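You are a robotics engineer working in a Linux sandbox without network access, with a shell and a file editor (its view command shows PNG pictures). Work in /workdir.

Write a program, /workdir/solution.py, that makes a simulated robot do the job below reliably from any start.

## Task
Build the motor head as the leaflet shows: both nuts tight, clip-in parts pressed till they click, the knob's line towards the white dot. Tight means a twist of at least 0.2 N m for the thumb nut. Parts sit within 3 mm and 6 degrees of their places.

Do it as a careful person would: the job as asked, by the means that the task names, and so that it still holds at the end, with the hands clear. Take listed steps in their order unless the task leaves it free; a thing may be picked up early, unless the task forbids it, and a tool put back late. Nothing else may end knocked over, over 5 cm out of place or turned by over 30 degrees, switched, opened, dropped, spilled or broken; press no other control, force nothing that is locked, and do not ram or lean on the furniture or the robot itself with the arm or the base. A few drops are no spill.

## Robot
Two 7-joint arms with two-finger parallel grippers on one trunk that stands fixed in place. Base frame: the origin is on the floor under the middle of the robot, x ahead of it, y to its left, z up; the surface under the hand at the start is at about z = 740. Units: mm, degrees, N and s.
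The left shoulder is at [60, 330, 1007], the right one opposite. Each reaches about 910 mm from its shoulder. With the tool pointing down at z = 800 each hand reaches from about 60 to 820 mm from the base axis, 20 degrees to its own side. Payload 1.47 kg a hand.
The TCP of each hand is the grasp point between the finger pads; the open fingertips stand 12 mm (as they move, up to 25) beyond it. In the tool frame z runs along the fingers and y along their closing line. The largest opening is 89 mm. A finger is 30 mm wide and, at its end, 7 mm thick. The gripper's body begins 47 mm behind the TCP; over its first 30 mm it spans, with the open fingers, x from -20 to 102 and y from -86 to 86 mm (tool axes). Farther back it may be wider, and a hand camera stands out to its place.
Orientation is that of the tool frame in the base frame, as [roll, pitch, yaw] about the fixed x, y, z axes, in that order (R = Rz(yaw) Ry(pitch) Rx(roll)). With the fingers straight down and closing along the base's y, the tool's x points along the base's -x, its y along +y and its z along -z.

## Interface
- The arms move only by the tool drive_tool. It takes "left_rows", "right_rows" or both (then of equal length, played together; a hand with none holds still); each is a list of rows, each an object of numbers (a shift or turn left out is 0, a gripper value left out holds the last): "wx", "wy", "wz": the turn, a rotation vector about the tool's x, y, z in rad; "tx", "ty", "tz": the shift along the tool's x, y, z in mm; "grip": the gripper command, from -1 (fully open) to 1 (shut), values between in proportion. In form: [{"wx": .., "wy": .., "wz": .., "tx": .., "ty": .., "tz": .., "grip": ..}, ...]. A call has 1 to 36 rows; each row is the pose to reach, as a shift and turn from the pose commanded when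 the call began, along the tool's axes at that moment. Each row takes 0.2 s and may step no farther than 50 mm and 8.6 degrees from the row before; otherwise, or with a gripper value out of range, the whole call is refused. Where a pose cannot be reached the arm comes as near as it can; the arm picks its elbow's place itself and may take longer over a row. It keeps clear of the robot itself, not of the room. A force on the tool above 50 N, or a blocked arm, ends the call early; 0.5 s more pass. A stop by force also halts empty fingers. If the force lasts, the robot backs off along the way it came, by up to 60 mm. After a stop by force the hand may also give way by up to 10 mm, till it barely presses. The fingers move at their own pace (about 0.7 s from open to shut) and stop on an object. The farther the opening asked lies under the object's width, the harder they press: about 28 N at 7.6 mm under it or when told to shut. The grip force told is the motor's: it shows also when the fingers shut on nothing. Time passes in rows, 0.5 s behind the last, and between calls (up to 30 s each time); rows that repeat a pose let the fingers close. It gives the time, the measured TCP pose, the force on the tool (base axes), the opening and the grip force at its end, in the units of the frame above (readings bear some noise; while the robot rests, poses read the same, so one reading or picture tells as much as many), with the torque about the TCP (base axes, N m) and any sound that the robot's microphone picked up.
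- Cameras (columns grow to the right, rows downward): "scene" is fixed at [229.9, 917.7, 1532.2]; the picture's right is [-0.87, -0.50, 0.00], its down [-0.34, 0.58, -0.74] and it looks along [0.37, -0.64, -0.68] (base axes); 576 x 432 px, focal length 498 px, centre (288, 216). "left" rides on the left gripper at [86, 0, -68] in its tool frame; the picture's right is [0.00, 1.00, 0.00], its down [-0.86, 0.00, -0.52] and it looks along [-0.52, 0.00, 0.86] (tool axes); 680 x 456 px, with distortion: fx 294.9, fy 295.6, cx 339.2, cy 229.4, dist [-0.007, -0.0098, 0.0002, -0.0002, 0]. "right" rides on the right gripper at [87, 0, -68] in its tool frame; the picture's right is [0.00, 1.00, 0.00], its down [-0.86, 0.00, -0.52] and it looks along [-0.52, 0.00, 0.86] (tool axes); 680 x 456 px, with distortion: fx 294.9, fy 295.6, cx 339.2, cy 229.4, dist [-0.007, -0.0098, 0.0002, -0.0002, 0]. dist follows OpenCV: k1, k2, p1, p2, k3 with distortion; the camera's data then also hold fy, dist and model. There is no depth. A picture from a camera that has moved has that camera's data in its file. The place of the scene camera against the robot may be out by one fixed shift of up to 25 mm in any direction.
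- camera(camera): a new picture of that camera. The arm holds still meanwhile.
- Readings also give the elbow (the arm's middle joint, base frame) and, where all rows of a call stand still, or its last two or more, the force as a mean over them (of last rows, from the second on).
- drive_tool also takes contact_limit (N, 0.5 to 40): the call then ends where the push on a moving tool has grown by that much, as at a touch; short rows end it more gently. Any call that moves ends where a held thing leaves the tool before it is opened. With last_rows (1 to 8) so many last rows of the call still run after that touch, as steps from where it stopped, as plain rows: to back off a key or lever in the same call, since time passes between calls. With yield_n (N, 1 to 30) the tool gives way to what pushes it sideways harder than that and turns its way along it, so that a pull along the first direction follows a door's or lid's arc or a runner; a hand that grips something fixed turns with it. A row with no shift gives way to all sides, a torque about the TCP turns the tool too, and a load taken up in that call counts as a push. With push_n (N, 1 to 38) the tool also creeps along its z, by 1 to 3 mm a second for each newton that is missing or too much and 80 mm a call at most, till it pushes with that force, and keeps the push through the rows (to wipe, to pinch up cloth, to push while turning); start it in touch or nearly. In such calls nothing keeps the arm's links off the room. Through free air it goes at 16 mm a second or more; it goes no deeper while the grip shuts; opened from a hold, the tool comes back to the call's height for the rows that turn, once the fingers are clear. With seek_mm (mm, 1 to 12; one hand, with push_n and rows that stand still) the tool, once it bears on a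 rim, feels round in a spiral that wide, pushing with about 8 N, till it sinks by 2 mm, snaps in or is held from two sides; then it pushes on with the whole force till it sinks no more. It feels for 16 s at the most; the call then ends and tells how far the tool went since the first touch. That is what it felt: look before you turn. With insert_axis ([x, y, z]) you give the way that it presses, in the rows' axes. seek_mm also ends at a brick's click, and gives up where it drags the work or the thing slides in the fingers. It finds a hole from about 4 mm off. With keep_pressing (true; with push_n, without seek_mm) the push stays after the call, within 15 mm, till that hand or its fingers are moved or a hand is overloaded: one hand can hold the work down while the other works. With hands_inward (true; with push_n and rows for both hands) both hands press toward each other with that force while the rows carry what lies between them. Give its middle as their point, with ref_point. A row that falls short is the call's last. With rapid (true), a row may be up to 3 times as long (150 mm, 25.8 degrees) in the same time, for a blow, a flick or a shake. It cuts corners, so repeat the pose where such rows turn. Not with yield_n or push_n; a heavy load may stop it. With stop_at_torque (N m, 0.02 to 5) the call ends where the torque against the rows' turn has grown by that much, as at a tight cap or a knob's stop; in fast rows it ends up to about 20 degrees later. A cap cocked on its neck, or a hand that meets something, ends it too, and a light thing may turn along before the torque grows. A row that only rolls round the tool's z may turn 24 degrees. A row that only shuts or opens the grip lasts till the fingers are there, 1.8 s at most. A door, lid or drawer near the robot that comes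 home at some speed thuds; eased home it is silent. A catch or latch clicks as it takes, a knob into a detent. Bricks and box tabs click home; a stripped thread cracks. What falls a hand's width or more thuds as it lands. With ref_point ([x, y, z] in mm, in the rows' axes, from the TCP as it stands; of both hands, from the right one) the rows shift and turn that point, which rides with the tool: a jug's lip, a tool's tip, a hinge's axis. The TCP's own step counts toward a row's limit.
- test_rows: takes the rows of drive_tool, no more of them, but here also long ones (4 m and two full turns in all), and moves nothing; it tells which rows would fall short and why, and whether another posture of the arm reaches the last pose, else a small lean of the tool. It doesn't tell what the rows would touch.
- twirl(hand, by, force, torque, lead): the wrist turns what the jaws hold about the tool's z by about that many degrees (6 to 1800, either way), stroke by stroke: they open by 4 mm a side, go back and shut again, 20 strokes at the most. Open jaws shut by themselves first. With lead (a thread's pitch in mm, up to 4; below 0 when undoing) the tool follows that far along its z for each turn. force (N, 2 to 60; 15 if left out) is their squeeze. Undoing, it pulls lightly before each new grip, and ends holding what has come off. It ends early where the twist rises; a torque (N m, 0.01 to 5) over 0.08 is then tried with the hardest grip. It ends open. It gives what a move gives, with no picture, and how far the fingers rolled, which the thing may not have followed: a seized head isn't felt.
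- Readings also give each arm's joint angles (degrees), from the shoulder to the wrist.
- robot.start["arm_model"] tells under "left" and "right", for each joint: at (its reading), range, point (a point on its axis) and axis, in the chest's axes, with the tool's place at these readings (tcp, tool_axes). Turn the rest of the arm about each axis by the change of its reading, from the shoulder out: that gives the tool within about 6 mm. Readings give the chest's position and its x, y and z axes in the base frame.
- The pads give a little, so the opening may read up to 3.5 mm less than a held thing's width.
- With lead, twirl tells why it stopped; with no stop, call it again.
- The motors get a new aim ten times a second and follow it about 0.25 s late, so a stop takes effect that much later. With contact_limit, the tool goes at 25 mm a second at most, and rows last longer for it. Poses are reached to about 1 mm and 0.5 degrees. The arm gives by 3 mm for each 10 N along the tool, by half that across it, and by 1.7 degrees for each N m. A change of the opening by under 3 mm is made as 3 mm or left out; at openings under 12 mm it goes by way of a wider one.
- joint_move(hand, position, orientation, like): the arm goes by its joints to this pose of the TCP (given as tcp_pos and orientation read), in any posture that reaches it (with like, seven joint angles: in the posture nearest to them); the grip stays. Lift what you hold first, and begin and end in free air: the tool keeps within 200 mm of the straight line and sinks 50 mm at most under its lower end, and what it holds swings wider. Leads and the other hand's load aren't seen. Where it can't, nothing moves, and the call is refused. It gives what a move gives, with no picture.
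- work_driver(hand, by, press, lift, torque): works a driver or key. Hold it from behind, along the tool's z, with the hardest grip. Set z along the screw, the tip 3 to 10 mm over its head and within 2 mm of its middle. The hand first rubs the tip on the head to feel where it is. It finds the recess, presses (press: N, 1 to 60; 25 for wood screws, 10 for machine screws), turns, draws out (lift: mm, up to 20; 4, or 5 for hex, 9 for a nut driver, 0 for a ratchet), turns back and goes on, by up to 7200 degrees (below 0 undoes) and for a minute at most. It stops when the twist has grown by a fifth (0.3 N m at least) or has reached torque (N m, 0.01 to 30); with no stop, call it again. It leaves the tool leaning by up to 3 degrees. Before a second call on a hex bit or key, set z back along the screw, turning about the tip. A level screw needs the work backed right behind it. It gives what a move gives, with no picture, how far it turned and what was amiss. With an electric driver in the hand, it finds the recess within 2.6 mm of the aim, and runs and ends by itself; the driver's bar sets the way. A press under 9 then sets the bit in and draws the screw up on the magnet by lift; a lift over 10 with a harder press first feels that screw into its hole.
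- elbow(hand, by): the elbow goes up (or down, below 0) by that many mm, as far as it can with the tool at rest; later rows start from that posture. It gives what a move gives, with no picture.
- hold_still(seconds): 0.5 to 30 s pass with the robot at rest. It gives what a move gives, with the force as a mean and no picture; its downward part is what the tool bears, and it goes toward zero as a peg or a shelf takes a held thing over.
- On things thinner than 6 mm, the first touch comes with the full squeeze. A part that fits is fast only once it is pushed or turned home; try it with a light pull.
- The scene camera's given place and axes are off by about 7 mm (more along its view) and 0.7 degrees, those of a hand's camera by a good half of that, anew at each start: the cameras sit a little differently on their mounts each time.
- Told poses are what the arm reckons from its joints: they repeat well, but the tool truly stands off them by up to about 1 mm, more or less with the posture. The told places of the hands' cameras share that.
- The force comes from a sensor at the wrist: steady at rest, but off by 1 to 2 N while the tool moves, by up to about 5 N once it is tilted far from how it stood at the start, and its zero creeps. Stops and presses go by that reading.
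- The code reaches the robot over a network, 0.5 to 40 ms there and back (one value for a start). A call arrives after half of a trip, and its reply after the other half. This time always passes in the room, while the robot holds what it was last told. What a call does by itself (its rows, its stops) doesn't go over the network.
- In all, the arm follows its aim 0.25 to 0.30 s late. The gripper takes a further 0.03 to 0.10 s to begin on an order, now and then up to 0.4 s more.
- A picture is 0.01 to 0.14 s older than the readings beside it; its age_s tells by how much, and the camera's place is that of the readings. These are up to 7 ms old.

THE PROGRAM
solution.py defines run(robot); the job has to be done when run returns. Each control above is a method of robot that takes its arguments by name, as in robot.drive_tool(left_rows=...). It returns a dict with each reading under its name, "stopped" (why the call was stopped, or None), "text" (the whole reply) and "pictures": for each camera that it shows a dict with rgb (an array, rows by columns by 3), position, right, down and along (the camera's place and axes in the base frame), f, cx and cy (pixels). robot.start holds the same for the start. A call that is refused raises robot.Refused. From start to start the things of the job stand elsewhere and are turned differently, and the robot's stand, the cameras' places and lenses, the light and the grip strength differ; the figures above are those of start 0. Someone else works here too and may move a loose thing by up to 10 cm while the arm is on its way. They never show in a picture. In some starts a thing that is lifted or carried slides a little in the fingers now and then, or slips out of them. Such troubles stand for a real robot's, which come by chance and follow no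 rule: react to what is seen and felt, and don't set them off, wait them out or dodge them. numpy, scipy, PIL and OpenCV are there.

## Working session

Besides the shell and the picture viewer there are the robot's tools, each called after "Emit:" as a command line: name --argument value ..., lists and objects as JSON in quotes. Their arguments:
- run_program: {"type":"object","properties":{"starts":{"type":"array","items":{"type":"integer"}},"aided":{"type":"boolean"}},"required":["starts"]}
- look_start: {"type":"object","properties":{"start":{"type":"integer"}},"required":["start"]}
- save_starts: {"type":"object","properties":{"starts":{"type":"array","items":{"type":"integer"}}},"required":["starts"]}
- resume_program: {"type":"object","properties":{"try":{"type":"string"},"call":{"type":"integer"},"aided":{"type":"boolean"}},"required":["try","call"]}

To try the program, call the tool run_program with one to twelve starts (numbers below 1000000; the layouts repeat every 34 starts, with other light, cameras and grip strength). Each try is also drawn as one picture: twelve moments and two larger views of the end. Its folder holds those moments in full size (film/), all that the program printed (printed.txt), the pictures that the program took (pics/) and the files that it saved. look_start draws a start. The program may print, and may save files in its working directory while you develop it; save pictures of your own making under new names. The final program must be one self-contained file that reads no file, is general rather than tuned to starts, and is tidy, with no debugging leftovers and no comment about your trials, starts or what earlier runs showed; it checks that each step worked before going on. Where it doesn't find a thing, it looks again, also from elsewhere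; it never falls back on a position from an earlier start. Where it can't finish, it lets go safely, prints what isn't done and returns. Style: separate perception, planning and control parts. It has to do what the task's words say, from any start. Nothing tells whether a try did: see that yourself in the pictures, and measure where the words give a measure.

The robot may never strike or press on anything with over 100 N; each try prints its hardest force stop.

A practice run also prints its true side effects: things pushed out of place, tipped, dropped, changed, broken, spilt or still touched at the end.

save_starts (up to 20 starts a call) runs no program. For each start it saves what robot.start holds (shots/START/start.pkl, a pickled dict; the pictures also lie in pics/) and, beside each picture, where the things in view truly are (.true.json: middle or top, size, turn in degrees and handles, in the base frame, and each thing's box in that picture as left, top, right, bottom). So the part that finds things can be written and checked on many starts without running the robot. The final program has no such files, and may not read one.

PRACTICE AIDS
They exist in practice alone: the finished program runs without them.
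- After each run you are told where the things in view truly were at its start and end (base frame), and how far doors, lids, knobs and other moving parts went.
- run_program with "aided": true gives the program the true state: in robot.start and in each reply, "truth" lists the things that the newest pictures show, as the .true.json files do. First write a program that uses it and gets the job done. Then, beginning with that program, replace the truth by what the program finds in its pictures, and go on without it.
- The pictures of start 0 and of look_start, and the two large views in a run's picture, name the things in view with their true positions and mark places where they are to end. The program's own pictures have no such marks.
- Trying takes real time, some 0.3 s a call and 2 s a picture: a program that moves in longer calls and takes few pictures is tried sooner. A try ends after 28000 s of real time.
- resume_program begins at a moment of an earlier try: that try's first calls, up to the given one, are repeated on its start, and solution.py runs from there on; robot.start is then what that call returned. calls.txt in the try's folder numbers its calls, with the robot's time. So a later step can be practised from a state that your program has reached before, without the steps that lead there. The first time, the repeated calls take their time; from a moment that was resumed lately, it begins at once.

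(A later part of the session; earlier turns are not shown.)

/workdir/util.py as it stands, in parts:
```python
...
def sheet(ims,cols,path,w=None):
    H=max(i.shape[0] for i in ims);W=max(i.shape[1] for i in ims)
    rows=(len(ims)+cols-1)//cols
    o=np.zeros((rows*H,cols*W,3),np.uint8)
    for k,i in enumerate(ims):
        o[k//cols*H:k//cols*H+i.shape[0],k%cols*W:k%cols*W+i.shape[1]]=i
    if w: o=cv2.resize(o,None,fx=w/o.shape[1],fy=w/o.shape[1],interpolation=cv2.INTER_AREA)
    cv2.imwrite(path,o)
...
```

```bash
cd /workdir; cut -c1-230 runs/022_start36/log.txt | sed -n '30,260p'
```

```text
  #30 camera
 find leaflet q3.4 s0.49 [944.08 149.19 871.09]
 find exhaust filter q2.7 s0.33 [ 597.17 -140.73  770.  ]
 find exhaust filter q2.3 s0.36 [ 598.28 -144.28  750.3 ]
STEP 0 cord post call 30 sim 39 cpu 34
TRANSFER cord post [521.58 549.87 749.44] lean 80 left cost8 tilt 50>30 w25 gap0.0 seat
  #31 72s r joint dq2 p[ 269.2 -620.  1080.4] F[ 0.   0.1 -0.1] w88.8  
  #32 73s l drive 2r grip=-1.00  p[ 270.   620.1 1080.2] F[0.  0.1 0. ] w88.8  
  #33 76s l joint dq3 p[517.9 524.1 940.1] F[ 0.1 -0.3  0. ] w88.8  
  #34 camera
 track cord post q4.9 s0.83 d[-0.01 -0.88  0.  ] r[ 0.   -0.    0.35] i001_cord_post
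  #35 79s l drive 7r tx=-100.40 ty=0.27 tz=83.11 wx=0.00  p[518.8 523.1 810.3] F[ 0.3 -0.3  0. ] w88.8  
  #36 camera
 track cord post q6.1 s0.86 d[ 0.18 -0.16  0.  ] r[-0.   0.  -0.3] i002_cord_post
  #37 80s l drive 2r grip=0.21  p[518.7 523.2 810.4] F[ 0.2 -0.2  0.1] w34.8  
  #38 81s l drive 2r tx=-0.09 ty=0.06 tz=-0.10 wx=-0.00  p[518.5 523.3 810.4] F[ 0.1 -0.4  0. ] w34.8  
  #39 83s l drive 9r tx=-28.34 tz=23.78 contact_limit=5 p[518.9 522.7 773.5] F[ 0.  -0.3  0.1] w34.8  
  #40 85s l drive 4r tx=-2.30 tz=1.93 contact_limit=5 p[518.9 522.7 770. ] F[ 0.2 -0.3  0.2] w34.8  
  #41 86s l drive 2r grip=1.00  p[518.9 522.7 770.1] F[ 0.4 -0.2  0.3] w25.2  
  #42 87s l drive 4r tx=15.32 tz=-12.86  p[518.2 523.  790.3] F[ 0.1 -0.2 -0.2] w25.2  
  #43 90s l drive 9r tx=123.15 ty=-0.11 tz=-103.50  p[518.3 523.1 950.9] F[ 0.2 -0.3 -0.1] w25.2  
  #44 camera
 hand cord post q5.7 s0.82 d[-0.34  0.05  0.27] r[ 0.1   0.67 -0.06]; q5.7 s0.83 d[-0.35  0.07  0.3 ] r[ 0.21  0.64 -0.12]; i003_hand
  #45 95s l joint dq2 p[647.7 360.  973.4] F[ 0.1 -0.2 -0.1] w25.2  
  #46 camera
 track deck q1.9 s0.70 d[ 0.63 -0.44  0.  ] r[0.   0.   0.36] i004_deck
 hand cord post q5.7 s0.86 d[ 0.81  0.52 -0.16] r[ 0.07  0.74 -0.04]; q5.6 s0.83 d[ 1.    0.57 -0.33] r[ 0.14  0.79 -0.08]; i005_hand
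  #47 98s l drive 10r tx=71.17 ty=0.10 tz=121.72 wz=-0.01  p[647.8 359.4 831.7] F[-0.6  0.2 -0.5] w25.2  
  #48 camera
 track deck q3.7 s0.60 d[-1.5  -0.11  0.  ] r[ 0.    0.   -0.47] i006_deck
 hand cord post q5.3 s0.78 d[ 0.43  0.33 -0.12] r[ 0.03  0.56 -0.02]; q5.3 s0.78 d[ 0.61  0.36 -0.29] r[ 0.06  0.67 -0.04]; i007_hand
  #49 99s l drive 2r tx=8.24 ty=0.37 tz=13.72 wx=0.00 wz=0.01  p[647.2 359.7 815.8] F[ 0.  -0.2 -0.1] w25.2  
  #50 104s l drive 22r tx=12.54 ty=0.03 tz=21.63 contact_limit=4 p[647.4 359.3 796. ] F[ 0.  -0.3  0.6] w25.2 STOP 
 peck cord post aim [0. 0.] at [-0.01 -0.41  2.03] gap 0.0
  #51 106s l drive 8r tx=4.03 ty=0.01 tz=6.95 contact_limit=12 p[648.1 359.3 795.7] F[-0.3 -0.3  1. ] w25.2 STOP 
 lowered cord post 1.73
  #52 107s l drive 2r grip=0.21  p[648.1 359.3 795.7] F[-0.1 -0.1  0.1] w34.8  
  #53 108s l drive 6r tx=-12.54 ty=-0.03 tz=-21.63  p[648.4 358.7 820.3] F[0.  0.  0.1] w34.8  
  #54 111s l drive 7r tx=-64.97 ty=-0.17 tz=-112.07 wy=-0.01  p[647.7 358.2 950.1] F[-0.1  0.   0. ] w34.8  
  #55 112s l drive 2r grip=1.00  p[648.1 358.6 949.8] F[ 0.  -0.1  0.2] w0.0  
  #56 114s l joint dq0 p[656.2 372.2 945.2] F[0.1 0.1 0.2] w0.0  
  #57 116s l drive 7r tz=115.00  p[656.  372.8 829.9] F[-0.1  0.   0.3] w0.0  
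  #58 120s l drive 22r tz=25.00 contact_limit=3 p[656.1 372.9 812.4] F[-0.3  0.   0.5] w0.0 STOP 
 felt cord post 1.18 0
  #59 121s l drive 4r tz=3.50  p[656.3 372.9 812.3] F[-0.9 -0.5  4.8] w0.0  
  #60 123s l drive 6r tx=0.12 ty=0.15 tz=4.85  p[656.8 372.6 812.1] F[-3.5 -0.2 11.6] w0.0  
  #61 125s l drive 6r tx=0.05 ty=0.80 tz=4.95  p[657.5 372.8 811.9] F[-5.7 -0.6 18.7] w0.0  
  #62 126s l drive 6r tx=0.15 ty=1.35 tz=4.90  p[658.3 372.8 811.6] F[-5.3 -0.4 24.4] w0.0  
  #63 128s l drive 6r tx=0.10 ty=1.25 tz=5.05  p[657.1 372.7 810.8] F[-9.4 -0.6 31.3] w0.0  heard: snap
  #64 130s l drive 8r tx=-0.43 ty=-3.55 tz=-25.25  p[655.7 372.7 814.1] F[-0.3  0.1  0.1] w0.0  
  #65 132s l drive 9r tz=9.18 contact_limit=3 p[656.  372.7 811.2] F[-0.1 -0.1  0.4] w0.0 STOP 
 felt cord post -0.02 1
  #66 133s l drive 4r tz=-20.00  p[655.1 372.8 831.6] F[0.  0.1 0. ] w0.0  
  #67 135s l drive 7r tx=0.05 ty=0.41 tz=-114.05  p[655.  372.9 945.1] F[0.1 0.  0.2] w0.0  
 TRUE cord post [656. 374. 765.] in deck [-144.     0.     2.5] yaw -30 tilt 0 model off [-0.5 -1.2 -0.5]
STEP 1 cord post call 68 sim 135 cpu 38
TRANSFER cord post [440.19 501.27 749.44] lean 80 left cost11 tilt 35>45 w25 gap0.0 seat
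  #69 138s l drive 2r grip=-1.00  p[655.  372.9 944.8] F[0.  0.1 0.1] w88.8  
  #70 140s l joint dq0 p[422.7 482.8 939.9] F[ 0.2  0.1 -0.1] w88.8  
  #71 camera
 track cord post q5.8 s0.78 d[-0.43 -0.32  0.  ] r[-0.    0.   -0.03] i008_cord_post
  #72 142s l drive 7r tx=73.60 ty=0.11 tz=104.20  p[423.1 482.5 812. ] F[ 0.1  0.1 -0.1] w88.8  
  #73 camera
 track cord post q5.4 s0.55 d[ 0.16 -0.47  0.  ] r[ 0.   0.  -0.1] i009_cord_post
  #74 144s l drive 2r grip=0.21  p[423.1 482.6 812.1] F[-0.1 -0.1  0.1] w34.5  
  #75 145s l drive 2r tx=0.19 ty=-0.40 tz=-0.13  p[422.7 481.6 812.1] F[-0.1  0.   0.1] w34.5  
  #76 147s l drive 9r tx=21.22 tz=30.31 contact_limit=5 p[422.5 482.  775. ] F[-0.2  0.  -0.1] w34.5  
  #77 148s l drive 4r tx=1.72 tz=2.46 contact_limit=5 p[422.6 482.3 771.7] F[-0.1 -0.2  0.1] w34.5  
  #78 150s l drive 2r grip=1.00  p[422.6 482.3 771.7] F[-0.1 -0.1  0.3] w25.2  
  #79 151s l drive 4r tx=-11.47 tz=-16.38  p[422.8 481.8 791.8] F[ 0.  -0.1 -0.1] w25.2  
  #80 154s l drive 9r tx=-92.15 ty=-0.39 tz=-131.51  p[423.4 481.8 952.4] F[0. 0. 0.] w25.2  
  #81 camera
 hand cord post q4.3 s0.55 d[-1.09 -0.    0.77] r[0.   0.01 0.  ]; q4.6 s0.72 d[ 0.34  0.49 -7.46] r[  0.03 -16.76   0.03]; i010_hand
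 slid cord post 7.92
  #82 156s l joint dq2 p[534.9 322.7 969.9] F[-0.1  0.1  0. ] w25.2  
  #83 159s l joint dq0 p[651.  103.4 962.2] F[-0.3  0.2  0.3] w25.2  
  #84 camera
 track deck q0.4 s0.78 d[4.35 1.78 0.  ] r[ 0.    0.   -1.42] i011_deck
SETBACK the deck isn't where it was call 84
 DIFF cord post [657.  78. 940.] in deck [152.    1.  177.5] yaw -166 tilt 17 model off [-1.6  7.3  3.7]
  #86 161s l drive 5r tx=13.28 ty=-0.64 tz=-7.39 wz=0.00  p[651.4 103.6 977. ] F[-0.4  0.1  0.3] w25.2  
  #87 163s l joint dq1 p[513.4 277.3 975.8] F[-0.2  0.   0.2] w25.2  
  #88 165s l joint dq2 p[461.7 386.  975.2] F[-0.3 -0.1  0.1] w25.2  
  #89 166s l joint dq0 p[429.6 489.5 952. ] F[-0.1 -0.2  0. ] w25.2  
  #90 camera
 hand cord post q3.9 s0.54 d[-0.73  0.01  1.79] r[0.   1.56 0.01]; q4.0 s0.61 d[-2.69 -0.05  3.97] r[ 0.   -0.02  0.  ]; i012_hand
  #91 169s l drive 10r tx=49.86 ty=-0.02 tz=153.08  p[429.5 489.5 791. ] F[ 0.1  0.  -0.1] w25.2  
  #92 170s l drive 5r tx=4.65 tz=14.26 contact_limit=3 p[429.6 489.3 782.6] F[-0.2  0.1 -0.1] w25.2 STOP 
  #93 171s l drive 2r grip=0.21  p[429.6 489.3 782.6] F[-0.2  0.1  0. ] w35.1  
  #94 173s l drive 6r tx=-7.74 tz=-23.77  p[430.2 489.5 807.9] F[-0.1  0.  -0.1] w35.1  
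  #95 175s l drive 9r tx=-44.08 ty=-0.07 tz=-134.26  p[429.8 489.6 950.1] F[ 0.   0.2 -0.1] w35.1  
  #96 177s l drive 2r grip=-1.00  p[429.7 489.3 949.4] F[ 0.   0.1 -0.1] w88.8  
  #97 178s l joint dq2 p[419.4 495.1 964.9] F[ 0.6  0.1 -0.1] w88.8  
  #98 180s l joint dq5 p[432.9 499.2 964.6] F[-0.1 -0.1 -0.1] w88.8  
  #99 182s l joint dq1 p[485.8 542.3 962.1] F[ 0.  -0.1 -0.2] w88.8  
  #100 camera
  #101 185s l joint dq3 p[412.5 509.9 961.5] F[ 0.   0.  -0.2] w88.8  
  #102 camera
  #103 187s l joint dq2 p[479.3 409.7 937.4] F[-0.2 -0.3  0.1] w88.8  
  #104 camera
 track cover q4.3 s0.67 d[-0.19 -1.06  0.  ] r[0.   0.   0.52] i013_cover
 track vent cap q5.3 s0.70 d[ 0.23 -1.18  0.  ] r[ 0.  0. -0.] i014_vent_cap
 track air filter pad q6.3 s0.77 d[ 0.09 -0.78  0.  ] r[0.   0.   0.01] i015_air_filter_pad
 track capacitor q3.5 s0.82 d[-0.14 -0.39  0.  ] r[-0.   -0.    0.55] i016_capacitor
 track cord post q3.6 s0.43 d[-0.57  0.72  0.  ] r[-0.    0.   -2.02] i017_cord_post
 track thumb nut q4.7 s0.92 d[0.25 0.09 0.  ] r[0. 0. 0.] i018_thumb_nut
 track knob q4.2 s0.88 d[-0.05  0.2   0.  ] r[ 0.    0.   -2.24] i019_knob
 track rocker q3.9 s0.75 d[-0.15 -0.81  0.  ] r[0.   0.   0.75] i020_rocker
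 track pilot lens q4.9 s0.86 d[ 0.21 -0.72  0.  ] r[-0.   -0.    1.57] i021_pilot_lens
TRANSFER cord post [439.05 501.21 761.05] lean 80 left cost10 tilt 35>45 w25 gap0.0 seat
  #105 191s l drive 2r grip=-1.00  p[479.4 409.4 937.1] F[ 0.4  0.  -0.1] w88.8  
  #106 194s l joint dq0 p[450.5 449.8 967.2] F[ 0.2 -0.2 -0.1] w88.8  
  #107 197s l joint dq0 p[419.9 482.3 940.2] F[ 0.  -0.3  0.1] w88.8  
  #108 camera
 track cord post q5.2 s0.64 d[-3.99 -4.28  0.  ] r[ 0.   -0.    2.18] i022_cord_post
  #109 200s l drive 7r tx=76.20 ty=-1.25 tz=98.45 wx=-0.02 wz=-0.03  p[417.  477.5 815.2] F[ 0.  -0.1  0.1] w88.8  
  #110 camera
 track cord post q2.8 s0.25 d[-8.65 -7.17  0.  ] r[-0.   -0.   -0.62] i023_cord_post
SETBACK the cord post isn't where it was call 110
 DIFF cord post [440. 502. 750.] in deck [-272.  -216.   -12.5] yaw 141 tilt 80 model off [-4.9 -5.1 11.1]
  #112 201s l drive 4r tx=-8.82 ty=-0.11 tz=-11.96  p[416.7 477.4 830.1] F[ 0.1 -0.1 -0.1] w88.8  
  #113 203s l drive 7r tx=-62.62 ty=-0.01 tz=-89.91  p[416.7 476.9 939.9] F[ 0.1  0.1 -0.1] w88.8  
  #114 204s l drive 2r grip=-1.00  p[416.7 476.9 939.7] F[-0.1  0.1 -0.1] w88.8  
  #115 209s l joint dq1 p[402.9 514.7 961.9] F[0.1 0.1 0.1] w88.8  
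  #116 camera
  #117 211s l joint dq0 p[379.3 395.5 946.6] F[ 0.6 -0.2 -0.1] w88.8  
  #118 camera
  #119 213s l joint dq2 p[469.  417.9 951.9] F[ 0.1 -0.3  0. ] w88.8  
  #120 camera
 track cover q4.6 s0.74 d[-0.13 -0.09  0.  ] r[ 0.    0.   -0.16] i024_cover
 track vent cap q5.2 s0.71 d[ 0.08 -0.4   0.  ] r[  0.     0.   -11.77] i025_vent_cap
 track air filter pad q6.5 s0.81 d[ 0.21 -0.06  0.  ] r[ 0.  0. -0.] i026_air_filter_pad
 track cord post q3.6 s0.43 d[1.68 0.81 0.  ] r[-0.    0.   -0.19] i027_cord_post
 track thumb nut q5.2 s0.92 d[-0.33 -0.55  0.  ] r[ 0.  0. -0.] i028_thumb_nut
 track knob q4.5 s0.82 d[-0.43 -0.92  0.  ] r[ 0.    0.   -1.78] i029_knob
 track rocker q4.0 s0.85 d[0.3  0.49 0.  ] r[ 0.    0.   -0.61] i030_rocker
 track pilot lens q5.3 s0.94 d[-0.05 -0.09  0.  ] r[ 0.    0.   -0.33] i031_pilot_lens
TRANSFER cord post [436.74 497.74 761.05] lean 80 left cost10 tilt 20>60 w25 gap0.0 seat
  #121 217s l drive 2r grip=-1.00  p[468.6 417.7 951.7] F[ 0.  -0.2 -0.1] w88.8  
  #122 220s l joint dq4 p[411.7 440.7 952.7] F[ 0.1 -0.1  0.1] w88.8  
  #123 222s l joint dq4 p[398.5 444.9 965. ] F[ 0.2 -0.2 -0.2] w88.8  
  #124 223s l joint dq3 p[397.3 458.  961.9] F[ 0.  -0.2 -0.2] w88.8  
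  #125 224s l joint dq3 p[417.7 477.4 937.4] F[-0.3  0.1 -0.2] w88.8  
  #126 camera
 track cord post q4.9 s0.65 d[-0.5  -0.42  0.  ] r[-0.   -0.   -0.03] i032_cord_post
  #127 226s l drive 7r tx=40.88 ty=0.10 tz=110.06  p[416.9 476.9 819.9] F[0.  0.1 0.1] w88.8  
  #128 camera
 track cord post q4.3 s0.43 d[-2.83 -3.96  0.  ] r[ 0.   -0.   -1.71] i033_cord_post
  #129 228s l drive 2r grip=0.21  p[417.  477.1 820.2] F[ 0.1 -0.2  0.1] w34.5  
  #130 229s l drive 2r tx=4.52 ty=0.18 tz=-1.65 wx=0.01 wz=0.03  p[413.3 473.3 820.2] F[ 0.  -0.2  0.1] w34.5  
  #131 231s l drive 9r tx=12.69 ty=0.00 tz=34.76 contact_limit=5 p[413.4 473.6 782.8] F[ 0.2 -0.1  0.1] w34.5  
  #132 232s l drive 4r tx=1.03 tz=2.82 contact_limit=5 p[413.2 473.5 780. ] F[ 0.3 -0.1  0.2] w34.5  
  #133 234s l drive 2r grip=1.00  p[413.8 472.2 783.5] F[-2.2 -2.   8.8] w0.0  
SETBACK the fingers didn't close on the cord post call 133
 DIFF cord post [441. 501. 749.] in deck [-271.  -215.   -13.5] yaw 95 tilt 80 model off [-7.6 -7.6 12.1]
  #135 235s l drive 5r tx=-5.65 ty=-1.13 tz=-17.46 wy=-0.01  p[413.5 473.6 794.1] F[-0.1 -0.2  0. ] w0.0 STOP stopped in row 4 (left hand): the held thing left the tool; the commanded pose is now the measured one
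SETBACK the left arm was stopped: stopped in row 4 (left hand): the held thing left the tool; the commanded pose is now the measured one call 135
 DIFF cord post [440. 502. 749.] in deck [-272.  -216.   -13.5] yaw 138 tilt 80 model off [-6.6 -8.6 12.1]
  #137 236s l drive 4r tx=-5.25 tz=-14.05 wy=0.01  p[413.5 473.7 809. ] F[ 0.2 -0.1 -0.1] w0.0  
  #138 239s l drive 9r tx=-48.15 ty=0.30 tz=-131.38 wy=0.01  p[414.7 473.7 949.4] F[ 0.2 -0.2 -0.1] w0.0  
  #139 240s l drive 2r grip=-1.00  p[414.7 473.8 949.3] F[ 0.2 -0.2 -0.3] w88.8  
  #140 242s l joint dq4 p[341.2 478.6 963.9] F[ 0.2 -0.5  0.2] w88.8  
  #141 243s l drive 2r tx=15.68 ty=12.55 tz=-0.93 wx=0.04 wy=0.05 wz=-0.01  p[322.5 478.  970.9] F[0.1 0.  0. ] w88.8  
  #142 246s l joint dq3 p[335.5 495.3 962. ] F[0. 0. 0.] w88.8  
  #143 248s l joint dq0 p[360.1 481.9 959. ] F[-0.1 -0.1  0.1] w88.8  
  #144 camera
  #145 250s l joint dq1 p[454.2 458.7 961.2] F[ 0.2 -0.3  0. ] w88.8  
  #146 camera
  #147 251s l joint dq2 p[387.2 548.8 950.9] F[0.1 0.  0.1] w88.8  
  #148 camera
 track cover q3.7 s0.71 d[0.54 0.91 0.  ] r[ 0.    0.   -0.03] i034_cover
 track vent cap q5.7 s0.85 d[-0.76  2.14  0.  ] r[0.   0.   0.01] i035_vent_cap
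 track air filter pad q6.4 s0.82 d[-0.24  1.35  0.  ] r[0.   0.   0.01] i036_air_filter_pad
 track capacitor q4.0 s0.77 d[-0.29  1.31  0.  ] r[-0.    0.   -1.39] i037_capacitor
 track cord post q4.0 s0.50 d[3.67 9.15 0.  ] r[0.   0.   4.11] i038_cord_post
 track thumb nut q5.1 s0.91 d[-0.03  1.07  0.  ] r[0. 0. 0.] i039_thumb_nut
 track knob q4.6 s0.83 d[0.16 0.99 0.  ] r[0.   0.   1.37] i040_knob
 track rocker q3.9 s0.83 d[-0.32  0.87  0.  ] r[ 0.    0.   -0.07] i041_rocker
 track pilot lens q4.9 s0.89 d[-0.23  1.26  0.  ] r[-0.    0.   -0.35] i042_pilot_lens
TRANSFER cord post [437.08 502.5  761.05] lean 80 left cost10 tilt 20>60 w25 gap0.0 seat
  #149 255s l drive 2r grip=-1.00  p[387.5 548.6 951. ] F[ 0.  -0.2  0.4] w88.8  
  #150 257s l joint dq1 p[418.6 480.6 937.4] F[ 0.1 -0.1 -0.1] w88.8  
  #151 camera
 track cord post q5.0 s0.67 d[-1.02 -4.27  0.  ] r[ 0.    0.   -1.11] i043_cord_post
  #152 260s l drive 7r tx=43.92 ty=-1.47 tz=108.95 wx=0.01 wz=0.02  p[417.1 477.5 819.3] F[ 0.1  0.1 -0.2] w88.8  
  #153 camera
 track cord post q4.1 s0.40 d[-4.36 -4.06  0.  ] r[0.   0.   1.82] i044_cord_post
SETBACK the cord post has moved call 153
 DIFF cord post [440. 502. 749.] in deck [-272.  -216.   -13.5] yaw 138 tilt 80 model off [-8.3 -7.8 12.1]
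  #155 261s l drive 4r tx=-4.90 ty=0.18 tz=-13.27  p[417.4 477.4 834.6] F[-0.1  0.   0.1] w88.8  
  #156 263s l drive 7r tx=-35.61 ty=-0.29 tz=-96.93  p[417.6 477.6 937.8] F[ 0.1 -0.1  0. ] w88.8  
  #157 264s l drive 2r grip=-1.00  p[417.6 477.6 937.6] F[ 0.1 -0.1  0.1] w88.8  
  #158 266s l joint dq2 p[389.4 443.8 961.4] F[-0.1  0.3  0. ] w88.8  
  #159 camera
  #160 268s l joint dq1 p[459.4 511.8 959.4] F[-0.2  0.   0.1] w88.8  
  #161 camera
  #162 270s l joint dq3 p[336.  552.  937.3] F[0.  0.1 0.3] w88.8  
  #163 camera
 track cover q4.6 s0.73 d[-1.13  0.92  0.  ] r[0.   0.   0.18] i045_cover
 track handle q2.7 s0.80 d[-1.04  3.57  0.  ] r[ 0.   -0.    0.05] i046_handle
 track vent cap q5.4 s0.72 d[-0.07 -0.9   0.  ] r[ 0.    0.   -0.01] i047_vent_cap
 track air filter pad q6.6 s0.87 d[-0.31 -0.09  0.  ] r[0. 0. 0.] i048_air_filter_pad
 track motor mount q5.0 s0.76 d[-0.62  2.52  0.  ] r[ 0.    0.   -0.01] i049_motor_mount
 track capacitor q2.9 s0.73 d[-0.64  0.19  0.  ] r[-0.    0.    0.44] i050_capacitor
 track cord post q3.4 s0.51 d[5.87 3.06 0.  ] r[-0.   -0.   -2.67] i051_cord_post
 track thumb nut q5.1 s0.90 d[-0.13  0.23  0.  ] r[ 0.  0. -0.] i052_thumb_nut
 track knob q4.6 s0.80 d[-0.46  0.13  0.  ] r[ 0.    0.   -1.64] i053_knob
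 track rocker q3.7 s0.71 d[-0.49  0.01  0.  ] r[0.   0.   1.08] i054_rocker
 track pilot lens q5.1 s0.90 d[-0.24 -0.17  0.  ] r[ 0.   -0.    0.11] i055_pilot_lens
TRANSFER cord post [437.58 497.23 761.05] lean 80 left cost10 tilt 20>60 w25 gap0.0 seat
  #164 275s l drive 2r grip=-1.00  p[336.  552.1 937.3] F[0.  0.1 0.2] w88.8  
  #165 277s l joint dq8 p[322.3 491.4 969.4] F[-0.1  0.1  0.1] w88.8  
  #166 278s l joint dq3 p[310.5 471.3 970.4] F[ 0.1 -0.2  0.6] w88.8  
  #167 280s l joint dq3 p[349.6 488.2 962.3] F[0.2 0.1 0.3] w88.8  
  #168 281s l joint dq2 p[418.6 476.3 937.4] F[0.3 0.  0. ] w88.8  
  #169 camera
 track cord post q4.8 s0.63 d[-1.08  0.16  0.  ] r[-0.   -0.    0.35] i056_cord_post
  #170 283s l drive 7r tx=40.85 ty=0.74 tz=110.07 wz=-0.01  p[417.2 476.8 819.9] F[ 0.2 -0.1  0.1] w88.8  
  #171 camera
 track cord post q4.0 s0.38 d[-4.38 -3.07  0.  ] r[0.   0.   2.64] i057_cord_post
  #172 285s l drive 2r grip=0.21  p[417.1 476.7 820. ] F[0.1 0.  0.2] w34.5  
  #173 286s l drive 2r tx=4.87 ty=-0.15 tz=-1.78 wx=-0.02 wz=-0.04  p[414.2 472.5 820. ] F[ 0.2 -0.1  0.1] w34.5  
  #174 288s l drive 9r tx=12.69 ty=0.00 tz=34.76 contact_limit=5 p[414.  472.7 782.7] F[0. 0. 0.] w34.5  
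  #175 289s l drive 4r tx=1.03 tz=2.82 contact_limit=5 p[414.2 472.6 780.4] F[0.1 0.  0.1] w34.5  
  #176 291s l drive 2r grip=1.00  p[415.  471.1 783.3] F[-2.7 -2.9 10.3] w0.0  
SETBACK the fingers didn't close on the cord post call 176
 DIFF cord post [441. 501. 749.] in deck [-271.  -215.   -13.5] yaw 94 tilt 80 model off [-8.9 -6.7 12.1]
  #178 292s l drive 5r tx=-5.61 ty=-1.78 tz=-17.27 wy=-0.01 wz=0.00  p[415.2 471.8 791.1] F[0.2 0.  0. ] w0.0 STOP stopped in row 3 (left hand): the held thing left the tool; the commanded pose is now the measured one
SETBACK the left arm was stopped: stopped in row 3 (left hand): the held thing left the tool; the commanded pose is now the measured one call 178
 DIFF cord post [409. 519. 736.] in deck [-289.  -247.   -26.5] yaw 113 tilt 149 model off [ 23.1 -24.7  25.1]
  #180 294s l drive 9r tx=-55.44 ty=-0.15 tz=-147.91 wy=0.01  p[415.8 472.2 949.4] F[ 0.3 -0.1 -0.1] w0.0  heard: thud, thud
```

View /workdir/runs/022_start36/film.png

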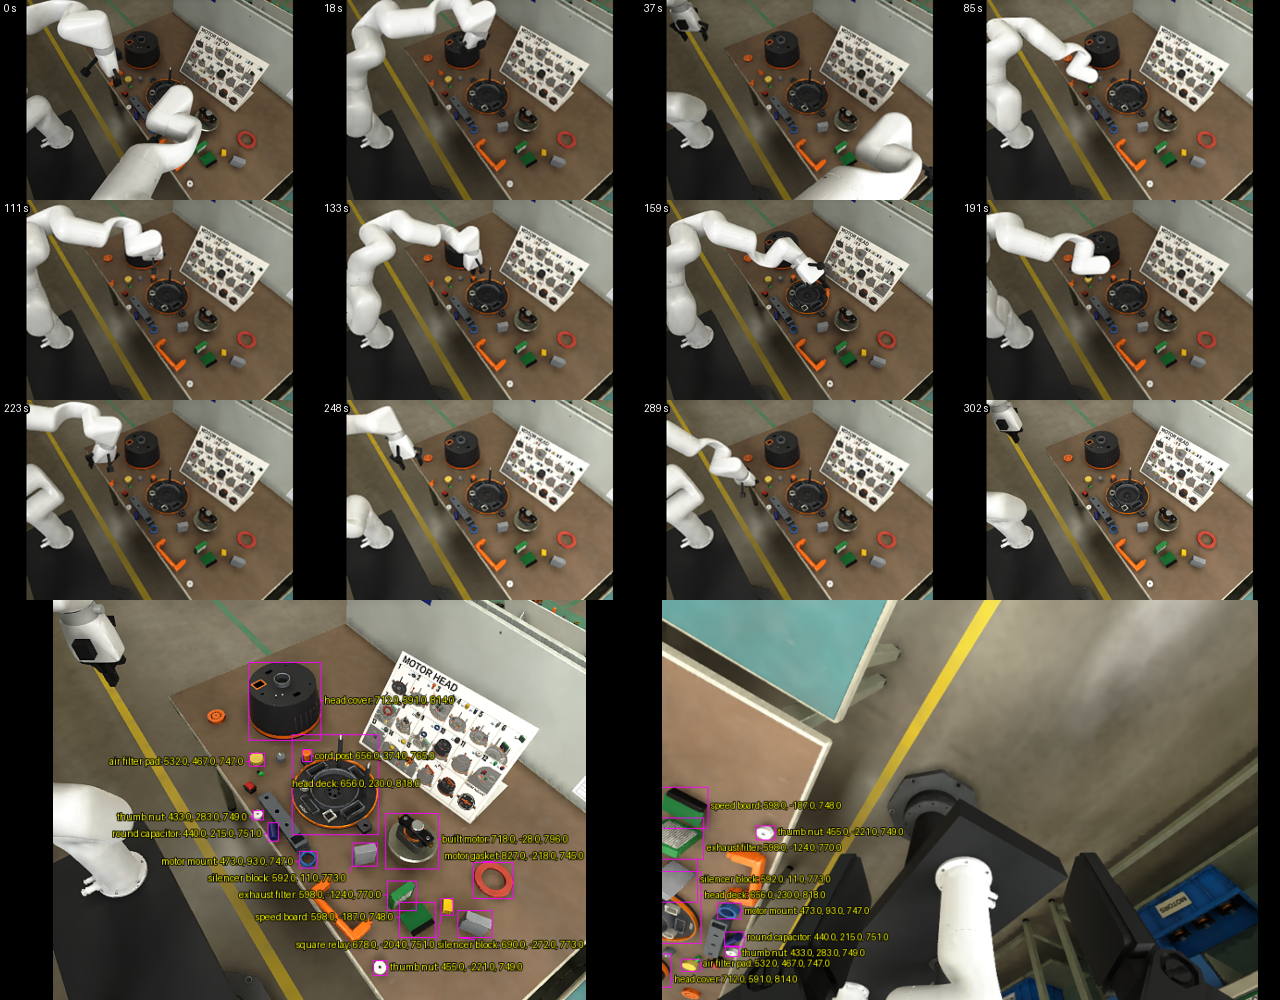

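```bash
cd /workdir && cat util.py; cat > /tmp/m.py <<'EOF'
import sys,glob,cv2
from util import sheet
r=sorted(glob.glob('/workdir/runs/'+sys.argv[1]+'*'))[0]
ims=[]
for n in sys.argv[2:]:
    f=glob.glob(r+'/i%03d_*'%int(n))[0];im=cv2.resize(cv2.imread(f),None,fx=.62,fy=.62,interpolation=cv2.INTER_AREA);cv2.putText(im,f.split('/')[-1],(3,14),0,.5,(255,255,255));ims.append(im)
sheet(ims,min(len(ims),3) if len(ims)!=4 else 2,'v/a.png')
EOF
cp /tmp/m.py m.py; ./py m.py 022_start36 10 11 12 22
```

```text
import cv2,numpy as np,pickle,json,glob,os
def sheet(ims,cols,path,w=None):
    H=max(i.shape[0] for i in ims);W=max(i.shape[1] for i in ims)
    rows=(len(ims)+cols-1)//cols
    o=np.zeros((rows*H,cols*W,3),np.uint8)
    for k,i in enumerate(ims):
        o[k//cols*H:k//cols*H+i.shape[0],k%cols*W:k%cols*W+i.shape[1]]=i
    if w: o=cv2.resize(o,None,fx=w/o.shape[1],fy=w/o.shape[1],interpolation=cv2.INTER_AREA)
    cv2.imwrite(path,o)
def zoom(path,box,s,out):
    im=cv2.imread(path);x0,y0,x1,y1=box
    cv2.imwrite(out,cv2.resize(im[y0:y1,x0:x1],None,fx=s,fy=s,interpolation=cv2.INTER_CUBIC))
def views(run,fs,cols=2,s=1.5,out='v/a.png',flip=True):
    ims=[]
    for f in fs:
        im=cv2.imread(glob.glob(f'runs/{run}*/**/'+f+'.png',recursive=True)[0])
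        if flip: im=im[::-1,::-1]
        ims.append(cv2.resize(im,None,fx=s,fy=s,interpolation=cv2.INTER_CUBIC))
    sheet(ims,cols,out)
```

View /workdir/v/a.png

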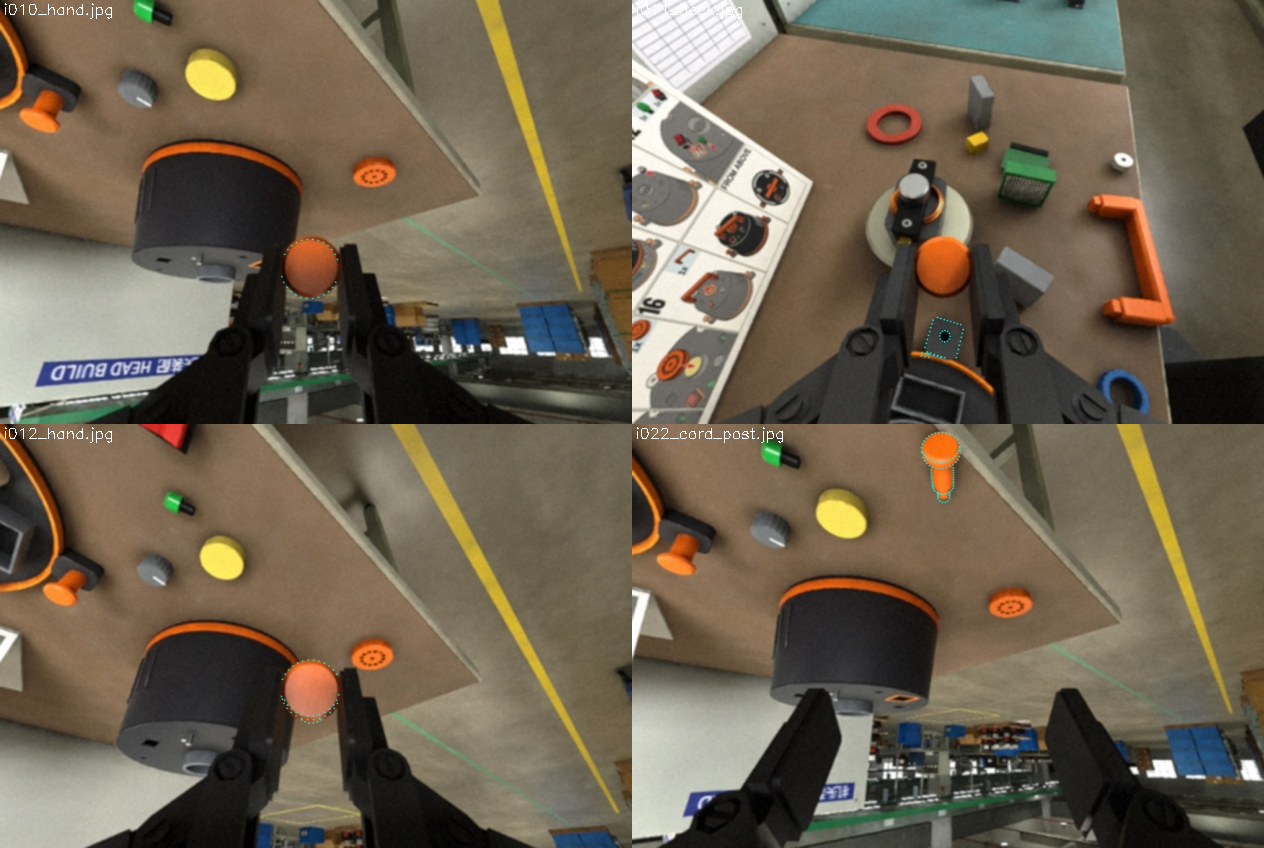

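```bash
cd /workdir && for s in 39 42; do echo == $s; grep -E "STEP|TRANSFER|SETB|peck|felt|lowered|TRUE|DIFF|slid|hand |find|END" runs/022_start$s/log.txt | cut -c1-190 | head -62; done
```

```text
== 39
 find handle q3.2 s0.41 [ 418.74 -132.6   771.75]
STEP 0 cord post call 30 sim 39 cpu 36
TRANSFER cord post [560.21 375.16 749.44] lean 80 left cost6 tilt 35>45 w25 gap0.0 seat
 hand cord post q1.5 s0.81 d[ 2.24  0.   -2.66] r[0.   0.55 0.  ]; q1.5 s0.81 d[ 2.83  0.02 -3.13] r[0.   0.72 0.  ]; i003_hand
 slid cord post 3.48
 hand cord post q5.2 s0.76 d[ 1.36  0.12 -1.41] r[0.01 0.29 0.01]; q5.6 s0.72 d[-2.32 -0.14  3.38] r[-0.01 -1.45 -0.01]; i005_hand
 hand cord post q4.9 s0.44 d[-0.51  0.07  1.81] r[ 0.01 -0.67  0.01]; q5.6 s0.67 d[-1.93 -0.4   3.29] r[-0.03 -2.02 -0.03]; i007_hand
 slid cord post 3.9
 peck cord post aim [0. 0.] at [ 0.61 -0.24 11.01] gap 0.0
 peck cord post aim [-1.1   0.22] at [-0.66 -0.9  10.21] gap 0.0
 peck cord post aim [-0.33  1.21] at [ 0.12  1.18 11.71] gap 0.0
 peck cord post aim [-0.09 -1.58] at [-0.31 -1.42  0.71] gap 0.0
 lowered cord post 0.71
 felt cord post 1.28 0
 felt cord post 0.08 1
 TRUE cord post [606. 324. 765.] in deck [-144.     0.     2.5] yaw 165 tilt 0 model off [-0.  -0.9 -0.5]
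STEP 1 cord post call 72 sim 140 cpu 40
TRANSFER cord post [423.98 420.45 749.44] lean 80 left cost5 tilt 35>45 w25 gap0.0 seat
 hand cord post q5.0 s0.73 d[-0.91  0.11  1.89] r[ 0.01 -0.99  0.01]; q5.1 s0.78 d[-1.17  0.12  2.2 ] r[ 0.01 -1.03  0.01]; i010_hand
 hand cord post q4.9 s0.78 d[ 2.88  0.23 -2.97] r[0.02 0.49 0.02]; q4.7 s0.79 d[ 3.47  0.33 -3.5 ] r[0.03 0.72 0.03]; i012_hand
 slid cord post 4.14
 hand cord post q4.9 s0.76 d[ 0.72  0.1  -0.81] r[0.01 0.23 0.01]; q4.9 s0.76 d[ 0.83  0.11 -0.87] r[0.01 0.33 0.01]; i014_hand
 peck cord post aim [0. 0.] at [-0.13 -0.06 13.37] gap 0.0
 peck cord post aim [1.33 0.19] at [ 0.27  0.06 13.77] gap 0.0
 peck cord post aim [-1.37  0.37] at [-0.55  0.28 13.67] gap 0.0
 peck cord post aim [-0.03 -1.46] at [-0.04 -0.81  4.37] gap 0.0
 lowered cord post 4.17
 felt cord post 1.68 0
 felt cord post 0.18 1
 TRUE cord post [606.  36. 765.] in deck [144.   -0.    2.5] yaw -30 tilt 0 model off [-1.  -1.5 -0.5]
STEP 2 speed board call 115 sim 214 cpu 43
TRANSFER speed board [ 785.75 -244.14  748.  ] lean 90 right cost5 tilt 15>15 w68 gap0.0 table [ 529.25 -374.    748.  ]
 hand speed board q4.6 s0.82 d[-0.7  -0.58 -0.06] r[ 0.1  -0.55 -0.03]; q4.6 s0.84 d[-0.7  -0.62 -0.07] r[ 0.16 -0.56 -0.  ]; i017_hand
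 hand speed board q3.4 s0.67 d[-0.77 -0.49  0.09] r[ 0.05 -0.88 -0.01]; q3.5 s0.70 d[-0.88 -0.58  0.2 ] r[ 0.12 -0.97 -0.01]; i018_hand
TRANSFER speed board [ 505.1  -360.14  748.32] lean 90 left cost19 tilt 60>30 w68 gap0.7 seat
SETBACK the motor isn't where it was call 144
 TRUE motor [684. -70. 796.] in deck [250.   78.   -0.2] yaw 8 tilt 0 model off None
 find motor q2.3 s0.66 [684.51 -69.54 796.25]
TRANSFER speed board [ 504.79 -359.91  748.32] lean 90 left cost19 tilt 60>30 w68 gap0.7 seat
 hand speed board q6.2 s0.85 d[-0.88  0.23  0.4 ] r[-0.01 -0.51  0.02]; q6.2 s0.86 d[-0.89  0.25  0.39] r[ 0.   -0.6   0.04]; i047_hand
 hand speed board q4.4 s0.70 d[-0.24  0.49  0.08] r[ 0.19 -0.11 -0.11]; q4.4 s0.70 d[-1.47  0.26  0.67] r[ 0.29 -1.97 -0.11]; i049_hand
 hand speed board q4.2 s0.62 d[-0.76  0.03  0.35] r[ 0.19 -0.46 -0.13]; q4.0 s0.65 d[ 0.28  0.2  -0.17] r[ 0.31  0.24 -0.18]; i051_hand
 peck speed board aim [0. 0.] at [-1.16  0.13  2.25] gap 0.7
 lowered speed board 1.95
 felt speed board 1.28 0
 felt speed board 0.28 1
 TRUE speed board [520. 180. 776.] in deck [ -0. -86.   8.] yaw 0 tilt 0 model off [-1.6 -0.1  0. ]
STEP 3 capacitor call 224 sim 407 cpu 63
TRANSFER capacitor [479.83 -33.87 751.  ] lean 90 left cost16 tilt 15>75 w22 gap0.0 seat
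 hand capacitor q1.2 s0.74 d[ 0.94 -0.23 -1.26] r[ 0.02 -1.05  0.08]; q1.0 s0.70 d[ 0.69 -0.28 -0.97] r[ 0.04 -1.36  0.15]; i054_hand
 hand capacitor q2.3 s0.60 d[-0.47 -0.1  -0.86] r[ 0.02 -0.99  0.06]; q2.4 s0.64 d[-0.59 -0.21 -0.73] r[ 0.03 -0.81  0.13]; i056_hand
 hand capacitor q2.7 s0.56 d[-0.46 -0.12 -0.03] r[ 0.01 -1.28  0.05]; q2.7 s0.57 d[-0.58 -0.19  0.08] r[ 0.02 -1.34  0.08]; i058_hand
 peck capacitor aim [0. 0.] at [-0.64 -0.52  8.26] gap 0.0
 lowered capacitor 4.06
 felt capacitor 4.78 0
 felt capacitor 0.28 1
 TRUE capacitor [544. 242. 771.] in deck [-62. -62.   8.] yaw -166 tilt 0 model off [-1.  -0.2  0. ]
STEP 4 relay call 261 sim 468 cpu 66
TRANSFER relay [ 493.58 -245.44  751.  ] lean 90 right cost9 tilt 0>0 w30 gap0.0 table [ 487.5  -287.99  751.  ]
 hand relay q6.2 s0.77 d[-0.81 -0.21  0.87] r[-0.01 -2.39 -0.01]; q6.3 s0.82 d[ 0.02 -0.   -0.41] r[-0.01  9.34  0.05]; i061_hand
 hand relay q3.7 s0.89 d[-1.   -0.24  0.23] r[ 0.01  2.59 -0.02]; q3.7 s0.89 d[-1.16 -0.31  0.39] r[ 0.05  2.64 -0.04]; i062_hand
TRANSFER relay [ 480.6  -275.08  750.9 ] lean 90 right cost14 tilt 60>30 w22 gap0.0 seat
== 42
 find leaflet q2.7 s0.42 [886.44  56.3  871.09]
STEP 0 cord post call 30 sim 41 cpu 32
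TRANSFER cord post [459.6  406.17 749.44] lean 80 left cost8 tilt 50>30 w25 gap0.0 seat
 hand cord post q5.7 s0.81 d[ 0.08  0.39 -0.02] r[ 0.07  0.35 -0.04]; q5.6 s0.86 d[0.23 0.4  0.22] r[ 0.03 -3.52 -0.01]; i003_hand
 hand cord post q4.6 s0.84 d[ 0.93  0.35 -0.88] r[ 0.03  0.51 -0.02]; q4.6 s0.85 d[ 1.28  0.39 -1.21] r[ 0.06  0.64 -0.03]; i005_hand
 hand cord post q5.3 s0.82 d[ 0.44  0.36 -0.52] r[ 0.01  0.47 -0.01]; q5.3 s0.82 d[ 0.47  0.39 -0.55] r[ 0.04  0.53 -0.02]; i007_hand
 peck cord post aim [0. 0.] at [ 0.15 -0.15  2.02] gap 0.0
 lowered cord post 2.12
 felt cord post 1.38 0
 felt cord post 0.28 1
 TRUE cord post [606. 320. 765.] in deck [-144.     2.     2.5] yaw 105 tilt 0 model off [ 0.3 -0.  -0.5]
STEP 1 cord post call 67 sim 135 cpu 36
TRANSFER cord post [415.45 392.24 749.44] lean 80 right cost7 tilt 50>30 w25 gap0.0 seat
 hand cord post q5.7 s0.83 d[ 0.35  0.88 -0.44] r[ 0.07  0.59 -0.04]; q5.6 s0.82 d[ 0.38  0.93 -0.04] r[ 0.11 -3.7  -0.06]; i010_hand
 hand cord post q2.1 s0.81 d[ 0.11  0.75 -0.76] r[ 0.04  0.58 -0.02]; q2.1 s0.82 d[ 0.34  0.84 -0.94] r[ 0.12  0.46 -0.07]; i012_hand
 hand cord post q2.2 s0.85 d[ 0.56  0.57 -0.93] r[ 0.05  0.45 -0.03]; q2.3 s0.85 d[ 0.67  0.67 -0.99] r[ 0.14  0.32 -0.08]; i014_hand
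 peck cord post aim [0. 0.] at [-0.02  0.42  2.16] gap 0.0
 lowered cord post 2.06
 felt cord post 1.78 0
 felt cord post 0.48 1
 TRUE cord post [603.  32. 765.] in deck [144.   -1.    2.5] yaw -153 tilt 0 model off [ 0.3 -0.3 -0.5]
STEP 2 speed board call 106 sim 201 cpu 40
TRANSFER speed board [ 433.42 -195.74  748.  ] lean 90 left cost15 tilt 30>60 w68 gap0.0 table [490. 430. 740.]
 hand speed board q2.6 s0.81 d[ 1.08  0.5  -1.88] r[-0.03  1.05  0.06]; q2.6 s0.81 d[ 1.16  0.55 -1.96] r[-0.02  1.06  0.06]; i017_hand
 hand speed board q2.8 s0.48 d[ 0.05  0.11 -0.96] r[ 0.07 -0.79 -0.1 ]; q3.9 s0.74 d[ 0.08  0.29 -1.76] r[-0.03  0.98 -0.03]; i018_hand
TRANSFER speed board [490.2  429.5  766.36] lean 0 left cost0 tilt 0>0 w68 gap0.0 seat
 hand speed board q5.5 s0.81 d[ 0.38 -0.22  1.21] r[ 0.25  3.25 -0.17]; q5.5 s0.77 d[-0.19 -0.39  2.27] r[ 0.19  2.53 -0.18]; i021_hand
SETBACK the motor isn't where it was call 148
 TRUE motor [700. -75. 796.] in deck [251.   96.   -0.2] yaw 8 tilt 0 model off None
 DIFF cover [743. 554. 814.] in deck [-378.   139.    -0.2] yaw -75 tilt 0 model off [-94.7  18.5   0.2]
 hand speed board q5.6 s0.84 d[ 0.2  -0.25  1.48] r[ 0.17  3.13 -0.12]; q5.6 s0.82 d[-0.22 -0.38  1.85] r[ 0.22  3.57 -0.18]; i022_hand
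 find motor q0.3 s0.48 [851.56 203.68 798.14]
TRANSFER speed board [491.24 427.26 771.17] lean 0 left cost0 tilt 0>0 w68 gap0.0 seat
 hand speed board q4.9 s0.69 d[-1.25  0.15  1.74] r[0.01 1.34 0.01]; q5.7 s0.85 d[-1.27  0.13  3.03] r[ 0.02 -1.41  0.03]; i049_hand
 slid speed board 3.29
SETBACK the motor isn't where it was call 210
 TRUE motor [700. -75. 796.] in deck [251.   96.   -0.2] yaw 8 tilt 0 model off None
 hand speed board q5.7 s0.85 d[-0.23 -0.07  0.04] r[0.03 0.31 0.02]; q5.7 s0.86 d[-0.24 -0.07  0.06] r[0.04 0.31 0.05]; i050_hand
 find motor None
TRANSFER speed board [491.95 424.65 768.02] lean 0 left cost0 tilt 0>0 w68 gap0.0 seat
 hand speed board q5.6 s0.79 d[-0.59  0.49  0.59] r[ 0.18 -0.7  -0.2 ]; q5.8 s0.84 d[-0.46  0.57  0.5 ] r[ 0.34 -0.97 -0.38]; i077_hand
SETBACK the motor isn't where it was call 276
 TRUE motor [700. -75. 796.] in deck [251.   96.   -0.2] yaw 8 tilt 0 model off None
 hand speed board q4.1 s0.44 d[-0.48  0.5   1.25] r[ 0.12  5.14 -0.08]; q5.6 s0.79 d[0.43 0.75 3.01] r[ 0.19  0.91 -0.25]; i078_hand
 slid speed board 3.15
 find handle q1.2 s0.68 [407.77 -29.94 753.  ]
 find motor q0.3 s0.18 [850.67 216.87 796.25]
TRANSFER speed board [493.97 423.84 768.65] lean 0 left cost0 tilt 0>0 w68 gap0.0 seat
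 hand speed board q5.5 s0.77 d[-1.15  0.42  0.82] r[ 0.18 -1.15 -0.2 ]; q5.6 s0.81 d[-0.69  0.59  0.44] r[ 0.3  -1.7  -0.38]; i105_hand
SETBACK the motor isn't where it was call 338
 TRUE motor [700. -75. 796.] in deck [251.   96.   -0.2] yaw 8 tilt 0 model off None
 hand speed board q5.3 s0.74 d[-0.25  0.49  0.11] r[ 0.13 -0.23 -0.19]; q5.6 s0.81 d[-0.5   0.61  1.09] r[ 0.28 -1.6  -0.36]; i106_hand
 find motor None
TRANSFER speed board [493.52 424.37 768.66] lean 0 left cost0 tilt 0>0 w68 gap0.0 seat
 hand speed board q5.7 s0.79 d[-1.12  0.13  0.24] r[ 0.22 -1.34 -0.19]; q5.8 s0.82 d[-1.03  0.17  0.15] r[ 0.32 -1.54 -0.32]; i133_hand
SETBACK the motor isn't where it was call 401
 TRUE motor [700. -75. 796.] in deck [251.   96.   -0.2] yaw 8 tilt 0 model off None
 hand speed board q5.7 s0.79 d[-0.96  0.27  0.55] r[ 0.22 -1.1  -0.2 ]; q5.7 s0.84 d[-0.86  0.32  0.47] r[ 0.35 -1.36 -0.36]; i134_hand
 find motor None
TRANSFER speed board [493.04 424.22 768.45] lean 0 left cost0 tilt 0>0 w68 gap0.0 seat
 hand speed board q5.8 s0.82 d[-0.31  0.23  0.19] r[ 0.08 -1.44 -0.11]; q5.9 s0.86 d[-0.21  0.25  0.1 ] r[ 0.1  -1.56 -0.17]; i162_hand
SETBACK the motor isn't where it was call 467
```

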